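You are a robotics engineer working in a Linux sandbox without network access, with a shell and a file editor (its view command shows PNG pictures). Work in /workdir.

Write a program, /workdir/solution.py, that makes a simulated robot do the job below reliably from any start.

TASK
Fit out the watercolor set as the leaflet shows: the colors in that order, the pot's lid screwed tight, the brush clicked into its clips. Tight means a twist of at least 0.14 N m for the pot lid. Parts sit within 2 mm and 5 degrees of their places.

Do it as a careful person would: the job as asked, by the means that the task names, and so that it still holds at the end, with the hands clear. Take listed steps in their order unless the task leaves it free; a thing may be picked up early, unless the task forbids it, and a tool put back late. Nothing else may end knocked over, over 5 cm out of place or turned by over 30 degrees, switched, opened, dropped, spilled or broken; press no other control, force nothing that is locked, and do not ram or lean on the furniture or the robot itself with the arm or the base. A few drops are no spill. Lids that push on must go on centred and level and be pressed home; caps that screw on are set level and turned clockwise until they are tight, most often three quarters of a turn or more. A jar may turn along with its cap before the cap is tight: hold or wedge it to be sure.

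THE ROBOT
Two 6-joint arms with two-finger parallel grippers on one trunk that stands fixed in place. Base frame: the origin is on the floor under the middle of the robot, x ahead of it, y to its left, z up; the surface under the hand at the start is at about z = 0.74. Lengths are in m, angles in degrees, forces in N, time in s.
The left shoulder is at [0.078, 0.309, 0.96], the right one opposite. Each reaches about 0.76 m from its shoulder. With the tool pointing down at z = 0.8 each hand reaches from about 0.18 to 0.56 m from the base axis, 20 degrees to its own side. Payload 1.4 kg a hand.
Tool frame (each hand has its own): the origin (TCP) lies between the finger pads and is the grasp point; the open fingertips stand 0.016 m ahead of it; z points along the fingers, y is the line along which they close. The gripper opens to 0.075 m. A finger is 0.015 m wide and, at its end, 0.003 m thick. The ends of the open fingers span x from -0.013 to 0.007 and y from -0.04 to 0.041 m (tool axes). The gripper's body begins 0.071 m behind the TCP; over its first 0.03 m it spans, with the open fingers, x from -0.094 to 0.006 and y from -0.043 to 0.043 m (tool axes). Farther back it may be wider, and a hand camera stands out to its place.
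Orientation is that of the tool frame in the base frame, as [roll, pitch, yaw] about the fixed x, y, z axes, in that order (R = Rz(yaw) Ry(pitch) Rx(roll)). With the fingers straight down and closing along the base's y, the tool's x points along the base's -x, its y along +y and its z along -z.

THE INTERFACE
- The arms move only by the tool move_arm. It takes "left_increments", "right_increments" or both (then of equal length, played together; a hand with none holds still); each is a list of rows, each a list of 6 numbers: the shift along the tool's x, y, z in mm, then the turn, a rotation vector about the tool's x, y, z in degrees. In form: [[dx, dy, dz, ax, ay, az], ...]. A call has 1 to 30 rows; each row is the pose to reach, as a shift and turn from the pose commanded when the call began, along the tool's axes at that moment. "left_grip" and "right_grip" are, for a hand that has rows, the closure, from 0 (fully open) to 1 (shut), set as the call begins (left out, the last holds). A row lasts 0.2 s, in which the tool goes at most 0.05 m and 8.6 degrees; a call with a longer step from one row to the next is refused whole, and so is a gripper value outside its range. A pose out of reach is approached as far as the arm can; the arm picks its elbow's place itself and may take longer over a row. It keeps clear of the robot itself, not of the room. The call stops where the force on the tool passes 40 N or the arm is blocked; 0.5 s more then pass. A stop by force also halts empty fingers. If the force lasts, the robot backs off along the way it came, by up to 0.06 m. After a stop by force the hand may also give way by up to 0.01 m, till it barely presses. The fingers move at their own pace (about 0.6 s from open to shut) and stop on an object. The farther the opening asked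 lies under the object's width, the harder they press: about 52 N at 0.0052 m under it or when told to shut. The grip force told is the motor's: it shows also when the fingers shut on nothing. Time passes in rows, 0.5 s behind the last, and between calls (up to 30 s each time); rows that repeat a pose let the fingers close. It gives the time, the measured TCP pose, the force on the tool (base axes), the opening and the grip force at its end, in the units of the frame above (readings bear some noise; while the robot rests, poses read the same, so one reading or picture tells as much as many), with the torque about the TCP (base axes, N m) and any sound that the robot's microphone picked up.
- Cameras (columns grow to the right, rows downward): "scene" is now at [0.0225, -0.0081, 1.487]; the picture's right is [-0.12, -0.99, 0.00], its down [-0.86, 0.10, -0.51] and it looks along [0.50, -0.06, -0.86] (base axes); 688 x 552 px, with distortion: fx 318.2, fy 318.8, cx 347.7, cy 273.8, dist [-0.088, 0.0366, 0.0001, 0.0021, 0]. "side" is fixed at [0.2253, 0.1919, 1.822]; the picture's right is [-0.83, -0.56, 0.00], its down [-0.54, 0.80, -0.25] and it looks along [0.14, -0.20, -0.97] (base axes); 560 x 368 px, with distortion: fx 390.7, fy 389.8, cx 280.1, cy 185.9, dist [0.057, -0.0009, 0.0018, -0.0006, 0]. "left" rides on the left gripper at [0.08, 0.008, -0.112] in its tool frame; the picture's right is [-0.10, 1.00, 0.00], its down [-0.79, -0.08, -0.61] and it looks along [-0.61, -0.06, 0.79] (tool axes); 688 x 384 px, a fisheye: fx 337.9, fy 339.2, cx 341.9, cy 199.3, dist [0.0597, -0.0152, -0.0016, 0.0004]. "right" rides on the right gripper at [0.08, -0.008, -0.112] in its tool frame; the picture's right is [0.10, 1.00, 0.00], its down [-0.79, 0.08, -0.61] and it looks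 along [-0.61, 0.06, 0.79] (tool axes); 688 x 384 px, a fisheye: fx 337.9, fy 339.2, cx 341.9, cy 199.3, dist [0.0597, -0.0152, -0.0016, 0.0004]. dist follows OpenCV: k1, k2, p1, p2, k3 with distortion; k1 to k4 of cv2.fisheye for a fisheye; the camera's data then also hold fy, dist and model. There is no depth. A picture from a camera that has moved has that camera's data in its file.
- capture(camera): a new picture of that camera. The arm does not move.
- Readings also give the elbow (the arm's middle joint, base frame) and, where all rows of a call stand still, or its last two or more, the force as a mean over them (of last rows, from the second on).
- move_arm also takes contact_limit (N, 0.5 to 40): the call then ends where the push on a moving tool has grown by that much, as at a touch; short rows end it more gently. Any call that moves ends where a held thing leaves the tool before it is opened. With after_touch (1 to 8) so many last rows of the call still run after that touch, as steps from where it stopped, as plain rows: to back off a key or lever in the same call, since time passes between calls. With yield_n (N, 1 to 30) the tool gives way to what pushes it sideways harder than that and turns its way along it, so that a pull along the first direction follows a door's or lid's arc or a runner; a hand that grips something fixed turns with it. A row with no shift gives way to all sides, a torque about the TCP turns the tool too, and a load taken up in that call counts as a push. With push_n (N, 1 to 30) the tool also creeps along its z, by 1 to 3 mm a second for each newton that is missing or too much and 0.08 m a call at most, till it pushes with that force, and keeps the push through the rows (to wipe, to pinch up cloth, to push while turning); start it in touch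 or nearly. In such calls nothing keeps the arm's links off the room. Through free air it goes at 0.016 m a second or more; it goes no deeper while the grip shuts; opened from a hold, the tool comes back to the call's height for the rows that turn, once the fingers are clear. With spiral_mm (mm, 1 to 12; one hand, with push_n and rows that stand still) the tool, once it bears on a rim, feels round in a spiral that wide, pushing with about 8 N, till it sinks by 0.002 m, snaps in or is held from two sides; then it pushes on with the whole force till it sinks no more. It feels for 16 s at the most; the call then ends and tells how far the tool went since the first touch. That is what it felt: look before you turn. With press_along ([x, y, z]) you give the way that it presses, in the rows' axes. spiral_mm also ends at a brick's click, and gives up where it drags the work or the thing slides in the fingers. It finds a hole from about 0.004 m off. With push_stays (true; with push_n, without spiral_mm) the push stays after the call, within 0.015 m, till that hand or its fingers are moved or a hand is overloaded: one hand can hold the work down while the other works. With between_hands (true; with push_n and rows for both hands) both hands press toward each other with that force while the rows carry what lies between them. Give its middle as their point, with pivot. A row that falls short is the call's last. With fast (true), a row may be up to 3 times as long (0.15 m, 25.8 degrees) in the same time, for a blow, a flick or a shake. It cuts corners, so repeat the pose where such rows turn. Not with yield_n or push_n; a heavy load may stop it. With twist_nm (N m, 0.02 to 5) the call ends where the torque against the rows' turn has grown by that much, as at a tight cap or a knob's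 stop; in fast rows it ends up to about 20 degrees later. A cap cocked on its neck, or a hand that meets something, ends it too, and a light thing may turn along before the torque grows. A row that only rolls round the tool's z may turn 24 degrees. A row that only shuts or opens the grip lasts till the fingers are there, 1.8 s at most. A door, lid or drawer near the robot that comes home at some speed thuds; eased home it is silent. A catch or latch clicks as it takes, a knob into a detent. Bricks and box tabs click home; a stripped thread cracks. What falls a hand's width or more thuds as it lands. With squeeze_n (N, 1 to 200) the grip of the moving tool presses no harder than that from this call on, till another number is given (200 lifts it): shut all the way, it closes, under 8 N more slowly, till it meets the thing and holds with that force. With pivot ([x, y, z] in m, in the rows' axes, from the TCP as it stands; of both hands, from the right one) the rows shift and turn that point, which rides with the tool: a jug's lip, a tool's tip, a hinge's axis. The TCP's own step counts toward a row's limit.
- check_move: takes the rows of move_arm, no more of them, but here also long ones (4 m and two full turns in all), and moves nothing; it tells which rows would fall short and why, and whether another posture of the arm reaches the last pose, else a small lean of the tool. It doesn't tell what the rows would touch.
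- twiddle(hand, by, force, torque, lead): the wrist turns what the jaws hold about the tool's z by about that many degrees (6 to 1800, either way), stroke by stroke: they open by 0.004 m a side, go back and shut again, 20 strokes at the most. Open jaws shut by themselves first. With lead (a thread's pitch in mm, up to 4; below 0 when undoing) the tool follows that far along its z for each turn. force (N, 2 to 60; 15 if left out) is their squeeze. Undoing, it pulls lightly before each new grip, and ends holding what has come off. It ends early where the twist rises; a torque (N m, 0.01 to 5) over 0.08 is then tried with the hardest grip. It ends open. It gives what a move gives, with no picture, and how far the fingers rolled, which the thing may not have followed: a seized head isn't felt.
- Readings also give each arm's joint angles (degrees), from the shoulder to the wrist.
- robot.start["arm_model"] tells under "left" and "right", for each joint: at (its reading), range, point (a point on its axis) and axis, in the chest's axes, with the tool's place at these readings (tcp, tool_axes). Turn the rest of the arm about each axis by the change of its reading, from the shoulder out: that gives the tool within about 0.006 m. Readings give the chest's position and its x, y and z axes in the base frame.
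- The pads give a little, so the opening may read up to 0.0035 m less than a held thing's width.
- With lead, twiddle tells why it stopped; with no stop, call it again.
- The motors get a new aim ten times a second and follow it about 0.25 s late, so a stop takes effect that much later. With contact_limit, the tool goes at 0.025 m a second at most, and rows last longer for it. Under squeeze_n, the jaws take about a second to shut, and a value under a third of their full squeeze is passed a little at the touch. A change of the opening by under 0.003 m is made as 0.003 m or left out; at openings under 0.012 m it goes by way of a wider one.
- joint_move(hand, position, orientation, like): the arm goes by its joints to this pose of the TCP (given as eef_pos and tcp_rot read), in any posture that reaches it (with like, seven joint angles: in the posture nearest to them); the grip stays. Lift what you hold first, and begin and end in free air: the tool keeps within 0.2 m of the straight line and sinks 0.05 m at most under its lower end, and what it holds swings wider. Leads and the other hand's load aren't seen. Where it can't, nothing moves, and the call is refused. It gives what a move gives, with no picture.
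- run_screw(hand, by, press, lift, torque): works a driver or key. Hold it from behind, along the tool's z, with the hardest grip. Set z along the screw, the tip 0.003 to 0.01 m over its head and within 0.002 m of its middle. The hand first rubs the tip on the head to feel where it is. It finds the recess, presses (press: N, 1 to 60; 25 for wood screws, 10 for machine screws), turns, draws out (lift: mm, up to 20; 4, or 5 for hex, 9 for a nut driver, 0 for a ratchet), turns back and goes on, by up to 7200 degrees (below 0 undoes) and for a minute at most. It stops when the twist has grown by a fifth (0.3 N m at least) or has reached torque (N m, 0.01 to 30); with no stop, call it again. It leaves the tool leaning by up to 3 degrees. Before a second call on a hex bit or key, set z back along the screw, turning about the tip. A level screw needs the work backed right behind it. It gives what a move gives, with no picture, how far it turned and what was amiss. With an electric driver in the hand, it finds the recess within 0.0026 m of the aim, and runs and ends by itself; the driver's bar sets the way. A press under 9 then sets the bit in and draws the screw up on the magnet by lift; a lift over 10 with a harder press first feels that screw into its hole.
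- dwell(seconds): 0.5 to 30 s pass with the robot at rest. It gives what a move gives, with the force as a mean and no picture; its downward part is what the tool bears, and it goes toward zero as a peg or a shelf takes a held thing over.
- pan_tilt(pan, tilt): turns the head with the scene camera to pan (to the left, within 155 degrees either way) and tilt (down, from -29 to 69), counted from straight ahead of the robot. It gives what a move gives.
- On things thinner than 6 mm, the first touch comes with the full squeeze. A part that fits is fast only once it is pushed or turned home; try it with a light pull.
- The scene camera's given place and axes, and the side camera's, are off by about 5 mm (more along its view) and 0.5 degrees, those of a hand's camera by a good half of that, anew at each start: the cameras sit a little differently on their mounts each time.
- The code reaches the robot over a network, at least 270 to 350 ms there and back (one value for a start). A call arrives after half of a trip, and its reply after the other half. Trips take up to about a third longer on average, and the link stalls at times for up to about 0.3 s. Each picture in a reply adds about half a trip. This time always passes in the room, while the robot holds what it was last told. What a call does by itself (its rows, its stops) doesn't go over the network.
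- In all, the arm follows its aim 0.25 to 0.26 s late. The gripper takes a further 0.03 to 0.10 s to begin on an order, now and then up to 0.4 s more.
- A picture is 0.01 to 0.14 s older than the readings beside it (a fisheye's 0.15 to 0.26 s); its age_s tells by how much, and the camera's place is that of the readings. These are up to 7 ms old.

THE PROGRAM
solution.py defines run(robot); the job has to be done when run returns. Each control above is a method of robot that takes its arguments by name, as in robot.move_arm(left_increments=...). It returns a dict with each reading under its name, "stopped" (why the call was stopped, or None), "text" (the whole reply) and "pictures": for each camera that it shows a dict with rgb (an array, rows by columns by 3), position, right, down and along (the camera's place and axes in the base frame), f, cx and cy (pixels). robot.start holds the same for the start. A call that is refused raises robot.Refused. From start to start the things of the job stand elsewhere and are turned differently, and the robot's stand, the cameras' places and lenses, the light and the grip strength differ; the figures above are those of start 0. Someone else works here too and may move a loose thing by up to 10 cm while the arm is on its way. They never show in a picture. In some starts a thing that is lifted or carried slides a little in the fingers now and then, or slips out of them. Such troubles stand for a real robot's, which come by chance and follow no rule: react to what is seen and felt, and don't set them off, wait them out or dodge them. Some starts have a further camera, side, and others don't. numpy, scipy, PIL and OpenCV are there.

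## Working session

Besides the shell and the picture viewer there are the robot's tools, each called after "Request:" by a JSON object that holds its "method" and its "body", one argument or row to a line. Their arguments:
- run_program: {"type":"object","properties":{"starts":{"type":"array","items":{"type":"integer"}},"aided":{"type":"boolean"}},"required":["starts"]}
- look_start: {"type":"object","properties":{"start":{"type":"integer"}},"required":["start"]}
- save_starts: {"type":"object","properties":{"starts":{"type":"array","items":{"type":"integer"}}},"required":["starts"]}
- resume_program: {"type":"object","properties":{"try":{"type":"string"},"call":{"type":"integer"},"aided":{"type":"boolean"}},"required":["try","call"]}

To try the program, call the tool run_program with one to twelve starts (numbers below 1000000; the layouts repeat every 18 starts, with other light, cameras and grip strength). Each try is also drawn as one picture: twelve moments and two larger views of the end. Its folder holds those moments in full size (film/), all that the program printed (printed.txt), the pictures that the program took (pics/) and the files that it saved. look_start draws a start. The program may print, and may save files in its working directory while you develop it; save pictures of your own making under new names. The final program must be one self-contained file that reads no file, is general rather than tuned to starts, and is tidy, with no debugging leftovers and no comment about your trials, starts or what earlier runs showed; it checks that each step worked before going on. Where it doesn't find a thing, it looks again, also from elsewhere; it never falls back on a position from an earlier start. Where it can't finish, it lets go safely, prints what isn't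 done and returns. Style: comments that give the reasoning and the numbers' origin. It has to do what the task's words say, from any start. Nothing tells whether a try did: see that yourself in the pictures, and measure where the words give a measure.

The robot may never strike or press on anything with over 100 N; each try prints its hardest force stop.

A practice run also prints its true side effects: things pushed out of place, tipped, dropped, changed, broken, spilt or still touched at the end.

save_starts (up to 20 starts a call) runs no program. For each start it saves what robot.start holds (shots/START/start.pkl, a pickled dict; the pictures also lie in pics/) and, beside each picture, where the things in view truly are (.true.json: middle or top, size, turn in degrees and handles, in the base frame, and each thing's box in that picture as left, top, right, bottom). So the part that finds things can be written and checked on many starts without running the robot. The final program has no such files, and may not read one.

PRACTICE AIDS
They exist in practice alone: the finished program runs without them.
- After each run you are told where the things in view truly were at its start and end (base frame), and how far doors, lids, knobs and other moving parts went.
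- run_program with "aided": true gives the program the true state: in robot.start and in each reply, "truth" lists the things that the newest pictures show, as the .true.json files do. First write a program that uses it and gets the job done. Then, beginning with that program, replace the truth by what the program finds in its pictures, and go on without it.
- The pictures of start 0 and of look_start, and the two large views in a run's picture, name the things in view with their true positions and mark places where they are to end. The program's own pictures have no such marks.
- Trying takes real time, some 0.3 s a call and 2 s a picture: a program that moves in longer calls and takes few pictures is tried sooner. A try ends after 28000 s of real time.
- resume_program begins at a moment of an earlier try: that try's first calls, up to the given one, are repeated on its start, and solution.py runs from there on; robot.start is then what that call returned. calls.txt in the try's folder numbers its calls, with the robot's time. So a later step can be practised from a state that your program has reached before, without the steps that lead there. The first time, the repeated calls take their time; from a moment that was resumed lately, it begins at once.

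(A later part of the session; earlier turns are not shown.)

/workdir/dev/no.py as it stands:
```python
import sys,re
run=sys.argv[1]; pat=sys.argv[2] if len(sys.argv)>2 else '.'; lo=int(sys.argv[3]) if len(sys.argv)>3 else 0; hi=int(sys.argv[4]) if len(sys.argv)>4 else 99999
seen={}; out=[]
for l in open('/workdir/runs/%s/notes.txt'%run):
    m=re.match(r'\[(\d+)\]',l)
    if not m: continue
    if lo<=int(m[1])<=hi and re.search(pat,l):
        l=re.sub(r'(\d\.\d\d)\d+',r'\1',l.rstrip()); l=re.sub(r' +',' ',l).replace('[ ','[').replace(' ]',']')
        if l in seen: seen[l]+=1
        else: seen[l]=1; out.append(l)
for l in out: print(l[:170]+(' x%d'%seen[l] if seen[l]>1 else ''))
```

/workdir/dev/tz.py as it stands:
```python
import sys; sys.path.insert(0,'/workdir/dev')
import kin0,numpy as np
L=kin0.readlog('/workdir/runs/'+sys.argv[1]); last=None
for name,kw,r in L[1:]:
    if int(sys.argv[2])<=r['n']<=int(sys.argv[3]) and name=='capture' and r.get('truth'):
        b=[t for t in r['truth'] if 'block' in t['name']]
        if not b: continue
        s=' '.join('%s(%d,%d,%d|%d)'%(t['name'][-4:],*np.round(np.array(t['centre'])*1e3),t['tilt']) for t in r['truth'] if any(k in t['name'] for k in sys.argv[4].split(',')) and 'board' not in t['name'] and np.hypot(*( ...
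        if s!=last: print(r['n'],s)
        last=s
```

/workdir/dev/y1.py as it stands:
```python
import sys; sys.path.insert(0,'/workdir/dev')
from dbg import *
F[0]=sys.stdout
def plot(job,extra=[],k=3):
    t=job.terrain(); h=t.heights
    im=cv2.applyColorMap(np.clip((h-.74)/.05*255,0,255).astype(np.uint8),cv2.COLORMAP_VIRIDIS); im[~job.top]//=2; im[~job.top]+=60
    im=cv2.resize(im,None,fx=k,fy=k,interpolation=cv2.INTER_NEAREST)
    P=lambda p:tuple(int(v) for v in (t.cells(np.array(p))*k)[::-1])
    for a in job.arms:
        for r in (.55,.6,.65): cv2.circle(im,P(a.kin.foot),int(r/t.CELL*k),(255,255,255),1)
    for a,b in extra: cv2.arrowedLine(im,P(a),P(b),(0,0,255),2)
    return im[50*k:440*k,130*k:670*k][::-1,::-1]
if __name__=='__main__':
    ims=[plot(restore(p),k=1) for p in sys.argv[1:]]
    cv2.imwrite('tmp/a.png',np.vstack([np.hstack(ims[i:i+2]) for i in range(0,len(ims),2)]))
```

```bash
cd /workdir; for d in runs/035_start*; do echo $d $(stat -c '%y' $d/log.pkl | cut -c12-19) $(stat -c '%y' $d/notes.txt | cut -c12-19) $(grep -c locate $d/notes.txt) $(grep -m1 MARK $d/notes.txt) $(ls $d | head -8| tr '\n' ' '); done; cat runs/035_start92/printed.txt | tail -5; cat dev/z4.py; uptime
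```

```text
runs/035_start100 02:59:32 02:59:32 15 [83] MARK rack real 876 clock 180.3 calls.txt ck_0083.pkl ck_0107.pkl ck_0130.pkl ck_0152.pkl ck_0173.pkl ck_0195.pkl ck_0221.pkl
runs/035_start101 02:23:17 02:24:03 3 keep_0085_pictures.pkl log.pkl notes.txt pics printed.txt raw solution.py
runs/035_start102 02:23:30 02:24:31 8 keep_0080_pictures.pkl log.pkl notes.txt pics printed.txt raw solution.py
runs/035_start103 02:23:34 02:24:06 3 keep_0079_pictures.pkl log.pkl notes.txt pics printed.txt raw solution.py
runs/035_start105 02:24:55 02:34:52 14 [79] MARK rack real 241 clock 175.4 ck_0079.pkl keep_0079_pictures.pkl log.pkl notes.txt pics printed.txt raw solution.py
runs/035_start106 02:23:37 02:34:51 5 keep_0077_pictures.pkl log.pkl notes.txt pics printed.txt raw solution.py
runs/035_start91 03:04:22 03:04:22 35 [78] MARK rack real 872 clock 167.2 calls.txt ck_0078.pkl ck_0120.pkl ck_0288.pkl ck_0323.pkl ck_0348.pkl ck_0392.pkl ck_0414.pkl
runs/035_start92 02:24:30 02:24:31 0 log.pkl notes.txt pics printed.txt raw solution.py
runs/035_start94 02:23:18 02:24:09 10 keep_0082_pictures.pkl log.pkl notes.txt pics printed.txt raw solution.py
runs/035_start96 02:24:10 02:24:11 0 keep_0080_pictures.pkl log.pkl notes.txt pics printed.txt raw solution.py
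runs/035_start97 03:04:31 03:04:31 14 [80] MARK rack real 901 clock 167.2 calls.txt ck_0080.pkl ck_0124.pkl ck_0151.pkl ck_0176.pkl ck_0198.pkl ck_0245.pkl ck_0268.pkl
runs/035_start99 03:09:47 03:09:47 15 [82] MARK rack real 935 clock 174.0 calls.txt ck_0082.pkl ck_0144.pkl ck_0171.pkl ck_0216.pkl ck_0249.pkl ck_0316.pkl ck_0347.pkl
import sys; sys.path.insert(0,'/workdir/dev')
from y1 import *
import glob
hollow=lambda c: shift(np.r_[c,BLOCK_FLOOR]*MM)
lib.note=lambda *a:None
for run in sys.argv[1:]:
    job=restore(sorted(glob.glob('runs/%s/ck_*'%run))[0]); out=[]
    seats=[hollow(c) for c in POCKETS]; seats+=[s@shift(x*MM,0,RACK_FLOOR*MM) for s in seats[:2] for x in CELLS]
    seats+=[hollow(POT_RECESS),raised(hollow(POT_RECESS),LID_SET*MM),hollow(DISH_RECESS),shift(np.array(BRUSH_PLACE)*MM)@ry(-90)]
    t0=time.time()
    for part,seat in zip(job.parts,seats):
        if part.T is None: out.append(part.name+' UNKNOWN'); continue
        steps=[]
        for k in range(7):
            move=job.plan(part,job.block@seat)
            if move is None:
                terrain=job.terrain(part)
                if part.shape is CAKE:
                    cost,hand,arm=min([(*snatching(a,part,.05,terrain),a) for a in job.arms],key=lambda w:w[0])
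                    if np.isfinite(cost):
                        held=inv(hand)@part.T; kk=np.abs(held[1,:2]).argmax(); axis=held[:3,kk]; middle=apply(held,part.middle)
                        held=shift(0,-middle[1],0)@about(middle,aligning(axis*np.sign(axis[1]),(0,1,0)))@held
                        move=Transfer(part,arm,Grasp(inv(held),(19,30)[kk],11,(7,4),0),part.T,None,False,cost)
                        part.T=None; job.lay=lambda m:None; arm.q=arm.joints_for(raised(hand,.02))
                        try: job.put_aside(move)
                        except Trouble as t: steps.append(str(t)); break
                        part.T=move.end; steps.append('snatch%s:%.1f(l%d)->(%d,%d,up%.1f)'%(arm.name[0],cost,angle_between(hand[:3,2],-UP),*move.end[:2,3]*1e3,move.end[2,2])); continue
                ways=[(drawing(a,job.arms,part,terrain,job.top),a) for a in job.arms]; ways=[(*w,a) for w,a in ways if w is not None]
                if not ways: steps.append('STUCK'); break
                left,hand,gain,arm=min(ways,key=lambda w:w[0]); steps.append('drag%s(%d,%d|l%d)'%(arm.name[0],*gain[:2]*1e3,angle_between(hand[:3,2],-UP)))
                part.T=shift(gain)@part.T
            else:
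                steps.append('%s%d:%.0f'%(move.arm.name[0],move.grasp.width*1e3,move.cost))
                if move.last: break
                part.T=move.end; part.stops+=1
        else: steps.append('LOOP')
        if len(steps)>2 or any(s[0] not in 'lr' for s in steps) or move.cost>10: out.append(part.name.split()[0]+' '+' '.join(steps))
        part.T=job.block@seat; part.seat=seat
    print(run,int(run.split('start')[1])%18,'%.0fs'%(time.time()-t0),'; '.join(out),flush=True)
 03:12:00 up 13:38,  0 users,  load average: 0.50, 0.32, 1.85
```

```bash
cd /workdir; cat src/p7_terrain.py src/p7b_plan.py; sed -n 1,30p src/p1_base.py
```

```text
# ----------------------------------------------------------------------------
# What is in the way
# ----------------------------------------------------------------------------

TALLEST = 0.06      # the pot on a board, and 6 mm to spare


def hand_points(opening, side):
    """Points on the fingertips, and points on the rest of the gripper and its camera."""
    tips, body = [], []
    for z in (15.85, 13, 10, 6, 2, -3, -9, -16, -25, -37, -50, -62):
        back, thickness = (np.interp(-z, -FINGER[:, 0], FINGER[:, k]) for k in (1, 2))
        half = opening / MM / 2 + np.array([0, thickness])
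        across = np.linspace(back, 7, 5 if z > -20 else 7)
        (tips if z > -20 else body).append(grid(across, np.r_[half, -half], [z]))
    body.append(grid(np.linspace(-94, 6, 7), np.linspace(-56, 56, 8), [-71, -101]))
    body.append(grid([-80, -44, -8], [-36, 0, 36], [-135, -170]))
    body.append(np.array([88, 8 * side, -122]) + apply(ry(-37.7), grid(*[[-14, 0, 14]] * 3)))
    body.append(grid([20, 40, 60], [0], [-125]))
    return np.vstack(tips) * MM, np.vstack(body) * MM


class Terrain:
    """The height of whatever stands on each spot of the table."""

    CELL = 2 * MM
    XS, YS = np.arange(0.0, 1.0, CELL), np.arange(-0.8, 0.8, CELL)

    def __init__(self, heights=None):
        self.heights = np.full((len(self.XS), len(self.YS)), TABLE, np.float32) if heights is None else heights.copy()
        self.grown = {}

    def cells(self, points):
        return (points[..., :2] - (self.XS[0], self.YS[0])) / self.CELL

    def add(self, T, solids):
        for solid in solids:
            corners = apply(T, solid.corners)
            mask = np.zeros(self.heights.shape, np.uint8)
            cv2.fillConvexPoly(mask, cv2.convexHull(np.round(self.cells(corners)[:, ::-1] * 8).astype(np.int32)), 1, shift=3)
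            self.heights[mask > 0] = np.maximum(self.heights[mask > 0], corners[:, 2].max())
        self.grown = {}
        return self

    def grown_by(self, margin):
        """The greatest height within margin of each cell."""
        size = 2 * int(round(margin / self.CELL)) + 1
        if size not in self.grown:
            self.grown[size] = cv2.dilate(self.heights, cv2.getStructuringElement(cv2.MORPH_ELLIPSE, (size, size)))
        return self.grown[size]

    def under(self, points, margin):
        i, j = np.moveaxis(np.round(self.cells(np.nan_to_num(points))).astype(int), -1, 0)
        return self.grown_by(margin)[np.clip(i, 0, len(self.XS) - 1), np.clip(j, 0, len(self.YS) - 1)]

    def clearance(self, poses, points, margin):
        """How high the points, carried by each pose, stay over everything within margin."""
        placed = apply(poses, points)
        return (placed[..., 2] - self.under(placed, margin)).min(-1)


def furnishings(picture):
    """The leaflet, the wall and the shirts: large patches in the head's picture that are neither green
    nor wood. Seen from above and the front, each such patch covers the thing's foot."""
    terrain = Terrain()
    spots = grid(Terrain.XS, Terrain.YS, [TABLE])
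    plan = tones(sample(picture.smooth, picture.project(spots))).reshape(len(Terrain.XS), -1, 3)
    plan = plan - np.median(plan[plan[..., 0] < np.percentile(plan[..., 0], 10)], 0)
    yellow = (plan[..., 0] > 0.15) & (plan[..., 1] > 0.5)
    green = opened(plan[..., 0] < 0.07, 0.03)
    _, patches, stats, _ = cv2.connectedComponentsWithStats(green * (plan[..., 2] > -0.9))
    large = np.isin(patches, 1 + np.flatnonzero(stats[1:, cv2.CC_STAT_AREA] > 0.1 * stats[1:, cv2.CC_STAT_AREA].max()))
    top = cv2.fillConvexPoly(np.zeros_like(green), cv2.convexHull(cv2.findNonZero(large.astype(np.uint8))), 1)
    pale = (plan[..., 0] > 0.08) & (plan[..., 1] < 0.02) & (Terrain.XS[:, None] > 0.55) & (top > 0)
    for mask, width, height in ((yellow, 0.06, 0.07), (pale, 0.13, 0.35)):
        thick = cv2.morphologyEx(mask.astype(np.uint8), cv2.MORPH_OPEN, np.ones((3, 3), np.uint8))
        outlines, _ = cv2.findContours(thick, cv2.RETR_EXTERNAL, cv2.CHAIN_APPROX_SIMPLE)
        filled = cv2.drawContours(np.zeros_like(thick), outlines, -1, 1, -1)
        filled = cv2.morphologyEx(filled, cv2.MORPH_CLOSE, np.ones((9, 9), np.uint8))
        # A rack that lies before the leaflet is as pale, but much narrower.
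        large = Terrain(np.float32(opened(filled, width))).grown_by(width / 8) * opened(filled, 0.06)
        terrain.heights[large > 0] = TABLE + height
    return terrain


def clear_of_robot(poses, points):
    """How far the points stay from the robot's own platform, mast and shoulders."""
    x, y, z = np.moveaxis(apply(poses, points), -1, 0)
    return np.min([np.maximum(x - 0.17, z - 0.86), np.hypot(x, y) - 0.09, np.hypot(x - 0.06, np.abs(y) - 0.3) - 0.07], 0).min(-1)


def rise(arm, T, height):
    """Joint angles that lift the hand from T by a height, or by as much of it as the arm can.
    Where it is at the end of a joint, it draws in toward its foot or away from it as it rises."""
    inward = unit((arm.kin.foot - T[:3, 3]) * (1, 1, 0))
    share = np.linspace(0, 1, 5)[:, None]
    for part, draw in grid((1, 0.6, 0.3), (0, 0.3, -0.3, 0.7, -0.7)):
        q = arm.joints_for(shifts(part * height * (share * UP + draw * share ** 2 * inward)) @ T)
        if arm.kin.room(q).min() > min(0, arm.kin.room(q[0]) - 1):
            return q
    return q[:1]


def route(arm, goal, terrain, load=None, height=15 * MM):
    """A path of joint angles from where the arm is to a pose, lifted as far as it takes to keep
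    the hand and its load that height over everything on the way."""
    if arm.kin.room(arm.joints_for(goal)) < -4:
        raise Trouble("that is out of the %s arm's reach" % arm.name)
    points = np.vstack([*hand_points(arm.opening, arm.side), *([] if load is None else [load])])
    ends = np.array([arm.hand, goal])
    allowed = np.minimum(terrain.clearance(ends, points, 8 * MM) - MM, height)
    share, best = np.linspace(0, 1, 41)[:, None], (-np.inf, None)
    # Where lifting the ends isn't enough, the shoulder leans back in between.
    for lean, lift in grid((0, 8, 18), (0, 0.015, 0.03, 0.045, 0.06, 0.08, 0.11, 0.15)):
        up, down = (rise(arm, T, max(ends[:, 2, 3].min() + lift - T[2, 3], 0)) for T in ends)
        up[0] = arm.q
        across = up[-1] + share * (down[-1] - up[-1]) - np.sin(np.pi * share) * rad([0, lean, 0, 0, 0, 0])
        poses = arm.hand_at(across)
        placed = apply(poses, points)
        # Close to either end the hand may be as low as it is there.
        away = np.array([np.linalg.norm(placed - placed[end], axis=-1).max(-1) for end in (0, -1)])
        needed = np.minimum(height, (allowed[:, None] + np.maximum(away - 4 * MM, 0)).min(0))
        short = max((needed - terrain.clearance(poses, points, 8 * MM)).max(), 0)
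        # Things may have been moved since they were seen, so a long way leads over the tallest of them.
        far = np.linalg.norm((poses[:, None] - ends)[..., :2, 3], axis=-1).min(1) > 0.05
        low = max(TABLE + TALLEST - placed[far, :, 2].min(initial=1), 0)
        if short < 0.7 * height and clear_of_robot(poses, points).min() > -0.01 and arm.kin.room(across).min() > -7:
            best = max(best, (-short - 0.05 * low, np.vstack([up[1:], across[4:-1:4], down[::-1]])), key=lambda way: way[0])
        if best[0] == 0:
            break
    if best[1] is None:
        raise Trouble("the %s arm has no way there" % arm.name)
    return best[1]
# ----------------------------------------------------------------------------
# Choosing the arm, the grasp and the way
# ----------------------------------------------------------------------------

def approach(hand):
    """The way in which a hand comes to a part: from above, square to the line on which it closes."""
    return unit(UP - hand[..., :3, 1] * hand[..., 2, 1, None])


def effort(arm, hands, opening, terrain, give=0.0):
    """How awkward each of many poses of the hand is, with these fingers; infinite if it can't be had.
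    The fingertips may dip into the terrain by `give`."""
    cost = np.full(len(hands), np.inf)
    able = np.flatnonzero((hands[:, 2, 2] < -0.45) & (np.abs(hands[:, 2, 1]) < 0.65))
    room = np.min([arm.kin.room(arm.joints_for(shifts(approach(hands[able]) * height) @ hands[able]))
                   for height in (0, 0.04)], 0)
    able, room = able[room > 2], room[room > 2]
    hands = hands[able]
    tips, body = hand_points(opening, arm.side)
    lifted = raised(hands, give)
    free = (terrain.clearance(lifted, tips, 2 * MM) > 0.5 * MM) & (terrain.clearance(hands, body, 4 * MM) > 3 * MM)
    free &= clear_of_robot(hands, body) > 0.01
    cramped = (terrain.clearance(lifted, tips, 6 * MM) < 0.5 * MM) + 2.0 * (terrain.clearance(hands, body, 14 * MM) < 10 * MM)
    # The camera sees the fingertips' surroundings best from steeply above.
    grazing = angle_between(hands[:, :3, :3] @ (arm.lens[:3, 3] - (0, 0, 0.012)), UP)
    awkward = ((np.maximum(grazing - 30, 0) / 30) ** 2 + (angle_between(hands[:, :3, 2], -UP) / 45) ** 2
               + (hands[:, 2, 1] / 0.3) ** 2 + (np.maximum(15 - room, 0) / 8) ** 2 + cramped)
    cost[able[free]] = awkward[free]
    return cost


def efforts(arms, part, grasps, poses, terrain, placing):
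    """The effort for each arm, grasp, pose of the part and symmetry. On the block the fingertips come
    within 2 mm of the rims, which is less than a part's height is known to."""
    looks = (poses[:, None] @ part.symmetries).reshape(-1, 4, 4)
    give = 2 * MM if placing else 4 * MM * (terrain.under(apply(poses[0], part.middle), 0) > TABLE + 0.012)
    costs = [[effort(arm, looks @ grasp.hand, grasp.loose if placing else grasp.wide, terrain, give)
              for grasp in grasps] for arm in arms]
    return np.reshape(costs, (len(arms), len(grasps), len(poses), -1))


class Transfer:
    """An arm takes a part, which lies at `start` as the grasp sees it, and sets it down at `end`.
    `last` tells whether that is the goal; `held` is the part's pose in the hand's frame."""

    def __init__(self, part, arm, grasp, start, end, last, cost):
        self.part, self.arm, self.grasp, self.start, self.end = part, arm, grasp, start, end
        self.last, self.cost = last, cost
        self.held = inv(grasp.hand)


def first_transfer(arms, part, grasps, stops, goal, terrain, fitting=0):
    """The first transfer on the cheapest way from where the part lies to the goal, with up to three of
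    the stops on the way for a new grasp. None if there is no way. Fitting a part in wants an easy
    posture most, taking it less, and setting it down on the table least. `fitting` is what the way into
    the goal costs for each arm, grasp and symmetry."""
    starts, ends = np.concatenate([part.T[None], stops]), np.concatenate([stops, goal[None]])
    taking = 0.6 * efforts(arms, part, grasps, starts, terrain, False)
    placing = efforts(arms, part, grasps, ends, terrain, True)
    placing[:, :, -1] = np.maximum(placing[:, :, -1], fitting)
    placing += np.reshape([grasp.cost for grasp in grasps], (-1, 1, 1))
    placing[:, :, :-1] *= 0.3
    # Each setback shuffles the costs more, so that what has failed isn't tried over and over.
    chance = np.random.default_rng(part.setbacks)
    for costs in (taking, placing[:, :, -1:]):
        costs += part.setbacks * chance.random((len(arms), len(grasps), 1, 1))
    to_go = np.r_[np.full(len(stops), np.inf), 0]
    for _ in range(3):
        onward = (placing.min(-1) + to_go).min(-1)
        to_go[:-1] = 2.5 + part.stops + (taking[:, :, 1:].min(-1) + onward[..., None]).min((0, 1))
    total = taking[:, :, :1].min(-1) + placing.min(-1) + to_go
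    a, g, k = np.unravel_index(total.argmin(), total.shape)
    if np.isinf(total.min()):
        return None
    return Transfer(part, arms[a], grasps[g], part.T @ part.symmetries[taking[a, g, 0].argmin()],
                    ends[k] @ part.symmetries[placing[a, g, k].argmin()], k == len(stops), total.min())


def footprint(part):
    """Points that fill the part's bounding box, about 8 mm apart."""
    low, high = part.corners.min(0), part.corners.max(0)
    return grid(*[np.linspace(a, b, int((b - a) / (8 * MM)) + 2) for a, b in zip(low, high)])


def free_places(part, ways, terrain, top, count):
    """Up to count poses in which the part lies in one of the ways on a flat, free spot of the table or
    of a board, 15 mm from anything else and from any edge. Those near the table's middle go first."""
    ways = ways @ shift(-part.middle)
    ways = shifts(-apply(ways, part.corners)[..., 2].min(1)[:, None] * UP) @ ways
    spots = grid(np.arange(0.24, 0.62, 0.025), np.arange(-0.35, 0.36, 0.025), [0])
    poses = (shifts(spots)[:, None] @ ways).reshape(-1, 4, 4)
    points = apply(poses, footprint(part))
    high = terrain.under(points, 15 * MM).max(1)
    low = -Terrain(-terrain.heights * top).under(points, 15 * MM).max(1)
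    poses = (shifts(high[:, None] * UP) @ poses)[(high - low < MM) & (high < TABLE + 0.01)]
    far = np.linalg.norm(poses[:, :2, 3] - (0.38, 0), axis=1) + np.random.default_rng(0).uniform(0, 0.3, len(poses))
    return poses[np.argsort(far)[:count]]


PULL_SLACK = 0.015      # a drawn part falls this far short: the joints give and the fingertips have play


def hands_over(arm, spots, yaw, pitch, roll):
    """Poses of the hand, turned so from facing the spots, with the lowest fingertip's middle at each spot."""
    hands = hand_pose((0, 0, 0), heading(spots.mean(0) - arm.kin.foot) + yaw, pitch, roll)
    tips = apply(hands, hand_points(0, arm.side)[0])
    hands[:, :3, 3] = spots - tips[np.arange(len(hands)), tips[..., 2].argmin(1)]
    return hands


def snatching(arm, part, opening, terrain):
    """The cost and the pose of the easiest pinch on a small part that pays no heed to how it is turned."""
    short, yaw, pitch, roll = grid((0, 4, 8), np.arange(-30, 31, 10), np.arange(54, -1, -3), np.arange(-90, 91, 15)).T
    outward = unit((part.centre - arm.kin.foot) * (1, 1, 0))
    hands = hands_over(arm, part.centre - short[:, None] * MM * outward, yaw, pitch, roll)
    tips, body = hand_points(opening, arm.side)
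    depth = np.minimum(terrain.clearance(hands, tips, 2 * MM), terrain.clearance(hands, body, 4 * MM)) - 3 * MM
    hands[:, 2, 3] -= np.minimum(depth, 4 * MM)
    room = arm.kin.room(arm.joints_for(hands))
    costs = (np.maximum(12 - room, 0) / 4 + short / 3 - np.minimum(depth / MM, 4) / 2 + (hands[:, 2, 1] / 0.15) ** 2
             + np.where((room > -2) & (depth > -2 * MM), 0, np.inf))
    return costs.min(), hands[costs.argmin()]


def drawing(arm, arms, part, terrain, top):
    """How an arm can draw a part nearer to either arm, with the shut fingertips on it: the cost, the hand's
    pose and the part's way. None if it can't. Rolled on its side, the hand leans farther than for any grasp."""
    # The fingertips go into a rack's nearer end cell. They may slip off, so the hand must clear
    # everything with them down on the table.
    cell = (part.shape is RACK) * CELLS[0] * MM * part.T[:3, 0] * np.sign(part.T[:3, 0] @ (part.centre - arm.kin.foot))
    foot = apply(part.T, part.corners)[:, 2].min()
    spot = np.r_[(part.centre + cell)[:2], foot + 3 * MM]
    hands = hands_over(arm, spot[None], *grid(np.arange(-30, 31, 10), np.arange(20, 69, 3), np.arange(-105, 106, 15)).T)
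    tips, body = hand_points(0, arm.side)
    hands = hands[(arm.kin.room(arm.joints_for(hands)) > 0) & (terrain.clearance(hands, body, 4 * MM) > 3 * MM)]

    def remoteness(point):
        """Within 0.6 m of an arm's foot there are grasps enough for most parts."""
        distance = min(np.linalg.norm((point - other.kin.foot)[:2]) for other in arms)
        return distance - 0.9 * min(distance - 0.6, 0)

    edge = Terrain(np.where(top, terrain.heights, 1))
    best = None
    for way, length in grid(np.arange(0, 360, 7.5), (0.02, 0.035, 0.05, 0.07, 0.1, 0.14, 0.18, 0.23)) if len(hands) else []:
        along = rz(way)[:3, 0]
        gain = remoteness(part.centre) - remoteness(part.centre + length * along)
        cost, steps = 0.12 * length - gain, shifts(np.linspace(0.15, 1, 7)[:, None] * length * along)
        if gain < 6 * MM or best is not None and cost >= best[0]:
            continue
        if edge.under(apply(steps @ part.T, footprint(part)), 4 * MM).max() > foot + 4 * MM:
            continue
        steps = shifts(np.linspace(0, 1, 6)[:, None] * (length + PULL_SLACK) * along)
        room = np.minimum(arm.kin.room(arm.joints_for(hands)), arm.kin.room(arm.joints_for(steps[-1] @ hands)))
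        clear = np.min([terrain.clearance(step @ hands, body, 4 * MM) for step in steps], 0) - 3 * MM
        free = np.min([terrain.clearance(step @ hands, tips, 2 * MM) for step in steps], 0) > 0
        ease = np.minimum(room, clear / MM) * free
        if ease.max() > 0:
            best = cost, hands[ease.argmax()], length * along
    return best
from copy import copy
from functools import cached_property

import cv2
import numpy as np
from scipy.optimize import least_squares, linear_sum_assignment
from scipy.spatial import ConvexHull
from scipy.spatial.transform import Rotation

inv = np.linalg.inv
rad = np.radians
MM = 0.001
TABLE = 0.74                # the table's height; the calibration makes it exact
UP = np.array([0.0, 0.0, 1.0])
SIDE = {"left": 1, "right": -1}


def note(*words):
    pass


def show(*things):
    pass


def truth(*things):
    pass


def keep(*things):
```

```bash
cd /workdir; grep -h "TROUBLE\|CRASH\|CAPPED\|UNDONE\|stopped" runs/035_start{91,97,99,100}/notes.txt; python dev/no.py 035_start91 "PLAN|drag|pulled|snatch|inspect|TROUBLE|locate|MARK|closed" 78 300 | cut -c1-170; python dev/l1.py 035 2>/dev/null
```

```text
[144] TROUBLE the rack lies otherwise than was thought
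[156] TROUBLE the rack is out of reach
[165] TROUBLE the rack is out of reach
[174] TROUBLE the rack is out of reach
[183] TROUBLE the rack is out of reach
[192] TROUBLE the rack is out of reach
[208] TROUBLE the rack isn't where it was
[222] TROUBLE the rack isn't where it was
[231] TROUBLE the rack is out of reach
[255] TROUBLE the rack is out of reach
[264] TROUBLE the rack is out of reach
[279] TROUBLE the rack isn't where it was
[288] TROUBLE the rack is out of reach
[663] UNDONE ["the rack isn't in its place", "the purple cake isn't in its place", "the blue cake isn't in its place", "the green cake isn't in its place", "the brown cake isn't in its place"]
[353] TROUBLE the blue cake doesn't sit right
[683] UNDONE []
[105] TROUBLE the rack isn't where it was
[286] TROUBLE the red cake doesn't go in
[755] UNDONE []
[229] TROUBLE the purple cake isn't where it was
[565] UNDONE []
[78] locate rack 0.73 [572. 158.6 754.5]
[78] locate rack 0.85 [723.4 -21.2 746.5]
[78] locate yellow cake 0.76 [498.1 133. 755.]
[78] locate orange cake 0.80 [388.2 5.3 747.]
[78] locate red cake 0.78 [499.7 185.5 755.]
[78] locate pink cake 0.76 [357.1 -246.3 747.]
[78] locate purple cake 0.78 [713.8 -165.9 747.]
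[78] locate blue cake 0.81 [521.3 84.3 755.]
[78] locate green cake 0.79 [513.5 239.7 755.]
[78] locate brown cake 0.81 [392. -79.1 747.]
[78] locate pot 0.68 [418.7 -192.8 763.]
[78] locate lid 0.80 [619.3 -482.2 746.5]
[78] locate dish 0.63 [529.9 -393.8 757.5]
[78] locate brush 0.68 [466.1 -336.4 757.9]
[78] MARK rack real 872 clock 167.2
[78] PLAN rack left w 38 lean 30 30 cost 11.2 [440. 125. 748.]
[83] inspect rack merit 0.78 0.83 [-2.2 -2.7 -2.1 0. -0. -0.3] foot 745.9
[86] closed 37.8 of 38 [-0.4 1.8 1.8 -0.3 0. -0.1]
[95] PLAN rack right w 53 lean 36 36 cost 7.9 last
[102] inspect rack merit 0.78 0.67 [-1. 2.2 1.1 0. 0. 0.1] foot 749.1
[106] closed 54.3 of 53 [-1.3 0.2 -0.4 0. -0.4 0.3]
[120] MARK rack real 995 clock 266.2
[128] inspect rack merit 0.77 0.60 [-1.5 0.3 -0.6 -0. -0. 0.1] foot 739.4
[128] drag left [-25. -43.3 0.] [23.1 83.6 32.3 10.9 73. -59.3]
[131] pulled [-19.9 -43. -2.4] [1.8, 1.2, 2.7]
[136] inspect rack merit 0.69 0.56 [-8.8 -25.2 -7.1 -0. -0. 7.3] foot 732.9
[144] inspect rack merit 0.79 0.66 [15. 1.5 -1. -0. -0. 0.] foot 739.0
[144] TROUBLE the rack lies otherwise than was thought
[148] inspect rack merit 0.83 0.79 [0.1 0.3 -0.8 -0. 0. -0.] foot 739.2
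[148] drag right [-13.4 -32.3 0.] [22.7 79.8 37.9 18.4 102.2 91.5]
[151] pulled [-16.5 -32.2 -0.4] [5.1, 3.6, 1.6]
[156] inspect rack merit 0.84 0.76 [4.1 -4.3 -0.6 -0. 0. 6.4] foot 739.4
[156] TROUBLE the rack is out of reach
[165] locate rack 0.64 [703.4 -77.3 746.5]
[165] TROUBLE the rack is out of reach
[174] locate rack 0.48 [703.7 -76.9 746.5]
[174] locate rack 0.48 [703.8 -76.9 746.5]
[174] TROUBLE the rack is out of reach
[183] locate rack 0.35 [702.4 -77.2 746.5] x2
[183] TROUBLE the rack is out of reach
[192] locate rack 0.27 [702.9 -77.3 746.5] x2
[192] TROUBLE the rack is out of reach
[201] locate rack 0.36 [533.4 109.3 759.3] x2
[201] PLAN rack left w 38 lean 10 8 cost 12.5 [440. 125. 748.]
[208] inspect rack merit 0.03 0.13 [1.3 -6.3 -13.7 6. 6.1 -56.] foot 740.2
[208] TROUBLE the rack isn't where it was
[217] locate rack 0.35 [618.3 372.5 750.4] x2
[217] PLAN rack left w 38 lean 30 30 cost 12.1 [440. 125. 748.]
[222] inspect rack merit 0.35 0.30 [49.1 -9.9 -3.2 0. -0. 0.8] foot 740.7
[222] TROUBLE the rack isn't where it was
[231] locate rack 0.41 [780. 101.5 756.3] x2
[231] TROUBLE the rack is out of reach
[240] locate rack 0.15 [708.8 -74.6 746.5] x2
[247] inspect rack merit 0.83 0.80 [2.9 6.1 -0.9 -0. 0. -0.2] foot 739.1
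[247] drag right [-2.6 -19.8 0.] [21.7 73.6 48.7 19.8 101.2 108.4]
[250] pulled [-4.4 -20.2 -2.8] [5.3, 3.7, 2.3]
[255] inspect rack merit 0.84 0.76 [3.3 -5.2 -1.1 -0. 0. 2.6] foot 738.9
[255] TROUBLE the rack is out of reach
[264] locate rack 0.14 [702.4 -90.8 746.5] x2
[264] TROUBLE the rack is out of reach
[273] locate rack 0.11 [703. -89.9 746.5]
[273] locate rack 0.42 [571.4 107.2 754.5]
[273] PLAN rack left w 53 lean 36 36 cost 13.0 [415. -125. 740.]
[279] inspect rack merit 0.06 0.13 [83.3 -17. -6.3 -0. 0. -5.] foot 741.7
[279] TROUBLE the rack isn't where it was
[288] locate rack 0.31 [777.3 -130.1 761.8] x2
[288] TROUBLE the rack is out of reach
[288] MARK yellow cake real 1489 clock 758.5
[288] PLAN yellow cake left w 19 lean 49 49 cost 9.6 last
[293] inspect yellow cake merit 0.81 0.71 [-0. 0. -1.3 0. -0. 0.5] foot 746.7
[296] closed 17.9 of 19 [0.4 0.3 -0.4 0.1 0.2 0.2]
00 376 (-1, -1) 1     lean 30 dir -178 el  50 level  -2.8   0.4   2.1 set  -1.8    0.   2.5     1 true  -2.3  -1.1   4.7     1 --
```

```bash
cd /workdir; cat dev/y1.py; python dev/y1.py runs/035_start91/ck_0120.pkl runs/035_start91/ck_0288.pkl; python dev/tz.py 035_start91 120 260 rack | cut -c1-200 | head -30; for r in 027_start37 028_start55 028_start73 023_start1; do echo $r; python dev/no.py $r "PLAN rack|drag|pulled|TROUBLE|MARK yellow" 0 300 | cut -c1-120 | head -16; done
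```

```text
import sys; sys.path.insert(0,'/workdir/dev')
from dbg import *
F[0]=sys.stdout
def plot(job,extra=[],k=3):
    t=job.terrain(); h=t.heights
    im=cv2.applyColorMap(np.clip((h-.74)/.05*255,0,255).astype(np.uint8),cv2.COLORMAP_VIRIDIS); im[~job.top]//=2; im[~job.top]+=60
    im=cv2.resize(im,None,fx=k,fy=k,interpolation=cv2.INTER_NEAREST)
    P=lambda p:tuple(int(v) for v in (t.cells(np.array(p))*k)[::-1])
    for a in job.arms:
        for r in (.55,.6,.65): cv2.circle(im,P(a.kin.foot),int(r/t.CELL*k),(255,255,255),1)
    for a,b in extra: cv2.arrowedLine(im,P(a),P(b),(0,0,255),2)
    return im[50*k:440*k,130*k:670*k][::-1,::-1]
if __name__=='__main__':
    ims=[plot(restore(p),k=1) for p in sys.argv[1:]]
    cv2.imwrite('tmp/a.png',np.vstack([np.hstack(ims[i:i+2]) for i in range(0,len(ims),2)]))
120 rack(622,-76,759|0)
257 rack(621,-76,759|0)
027_start37
[86] drag right [-18.1 -67.6 0.] [24. 85.3 29.9 14.9 103.8 90.3]
[91] pulled [-19.4 -54.8 -7.4] [3.9, 3.3, 0.9]
[93] PLAN rack right w 53 lean 49 49 cost 11.1 last
[97] TROUBLE the rack lies otherwise than was thought
[101] drag right [-7.8 -29. 0.] [20.9 75.9 45.2 14.8 102. 91.3]
[104] pulled [-6.4 -14.2 -1.9] [5.1, 4.5, 1.3]
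[106] PLAN rack right w 53 lean 49 49 cost 11.6 last
[110] TROUBLE the rack lies otherwise than was thought
[115] drag right [0. 30. 0.] [19.4 72.7 51.5 11.8 102. 91.2]
[119] pulled [4.2 19.2 -2.1] [-5.1, -3.0, 4.4]
[125] TROUBLE the rack lies otherwise than was thought
[133] drag left [-12.9 48.3 0.] [28.8 86. 30.9 9.5 74.7 -88.]
[137] pulled [-13.8 34.3 -1.8] [4.6, -4.0, 2.2]
[148] drag right [18.1 -67.6 0.] [22.4 78.9 39. 19.6 93.5 97.6]
[154] pulled [16.5 -50.7 -2.6] [5.5, 4.6, 2.7]
[160] TROUBLE the rack lies otherwise than was thought
028_start55
[84] drag left [-36.4 -87.8 0.] [23.6 81.3 43.1 2.4 73.3 -104.3]
[88] pulled [-29. -76.2 -2.4] [2.9, -0.7, 4.6]
[93] PLAN rack right w 53 lean 49 49 cost 12.4 last
[124] TROUBLE the purple cake isn't where it was
[137] drag right [-63.1 -152.4 0.] [14.4 76.5 44.8 12.4 64.6 -80.4]
[140] pulled [-65.5 -139.1 -12.3] [7.0, 1.9, -0.6]
[145] TROUBLE the purple cake isn't where it was
[158] drag right [-62.5 -108.3 0.] [12.9 71.5 54.4 6. 94.1 82.1]
[161] pulled [-66.8 -97.7 -16.2] [8.4, 2.6, -2.6]
[166] TROUBLE the purple cake isn't where it was
[181] drag right [-62.5 -108.3 0.] [13. 71.8 53.7 6.3 94.1 82.1]
[184] pulled [-68.5 -100.9 -17.8] [5.2, 1.9, -0.9]
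[189] TROUBLE the purple cake isn't where it was
[203] drag right [-62.5 -108.3 0.] [13.2 72.2 52.9 6.8 94.1 82.1]
[207] pulled [-68.7 -101.3 -19.] [5.5, 2.5, 0.1]
[212] TROUBLE the purple cake isn't where it was
028_start73
[82] drag left [-36.4 -87.8 0.] [23.8 81.5 42.9 2.4 73.8 -103.9]
[85] pulled [-30.4 -76.7 -2.6] [-0.7, 1.6, 3.6]
[90] PLAN rack right w 53 lean 49 49 cost 11.8 last
[105] TROUBLE the arm was stopped
[118] PLAN rack right w 53 lean 45 45 cost 11.1 last
023_start1
[77] PLAN rack left w 38 lean 10 10 cost 8.9 [440. 125. 748.]
[92] PLAN rack right w 53 lean 30 30 cost 6.2 last
[99] TROUBLE the rack lies otherwise than was thought
[99] PLAN rack right w 53 lean 36 36 cost 7.9 last
[119] TROUBLE the block doesn't show where it was
[130] PLAN rack right w 38 lean 42 42 cost 6.4 last
[144] TROUBLE the fingers don't get hold of the rack
[144] PLAN rack right w 53 lean 30 30 cost 6.7 last
[167] TROUBLE the block doesn't show where it was
[178] PLAN rack right w 38 lean 42 42 cost 7.1 last
[215] TROUBLE the rack doesn't go in
[221] PLAN rack right w 38 lean 42 42 cost 6.8 last
[257] TROUBLE the rack doesn't go in
[263] PLAN rack right w 38 lean 30 30 cost 5.1 last
[292] drag left [-50. 0. 0.] [26.4 81.3 40.2 0.8 82.6 -66.7]
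[297] pulled [-45.3 5.7 -8.1] [5.7, -2.4, 1.3]
```

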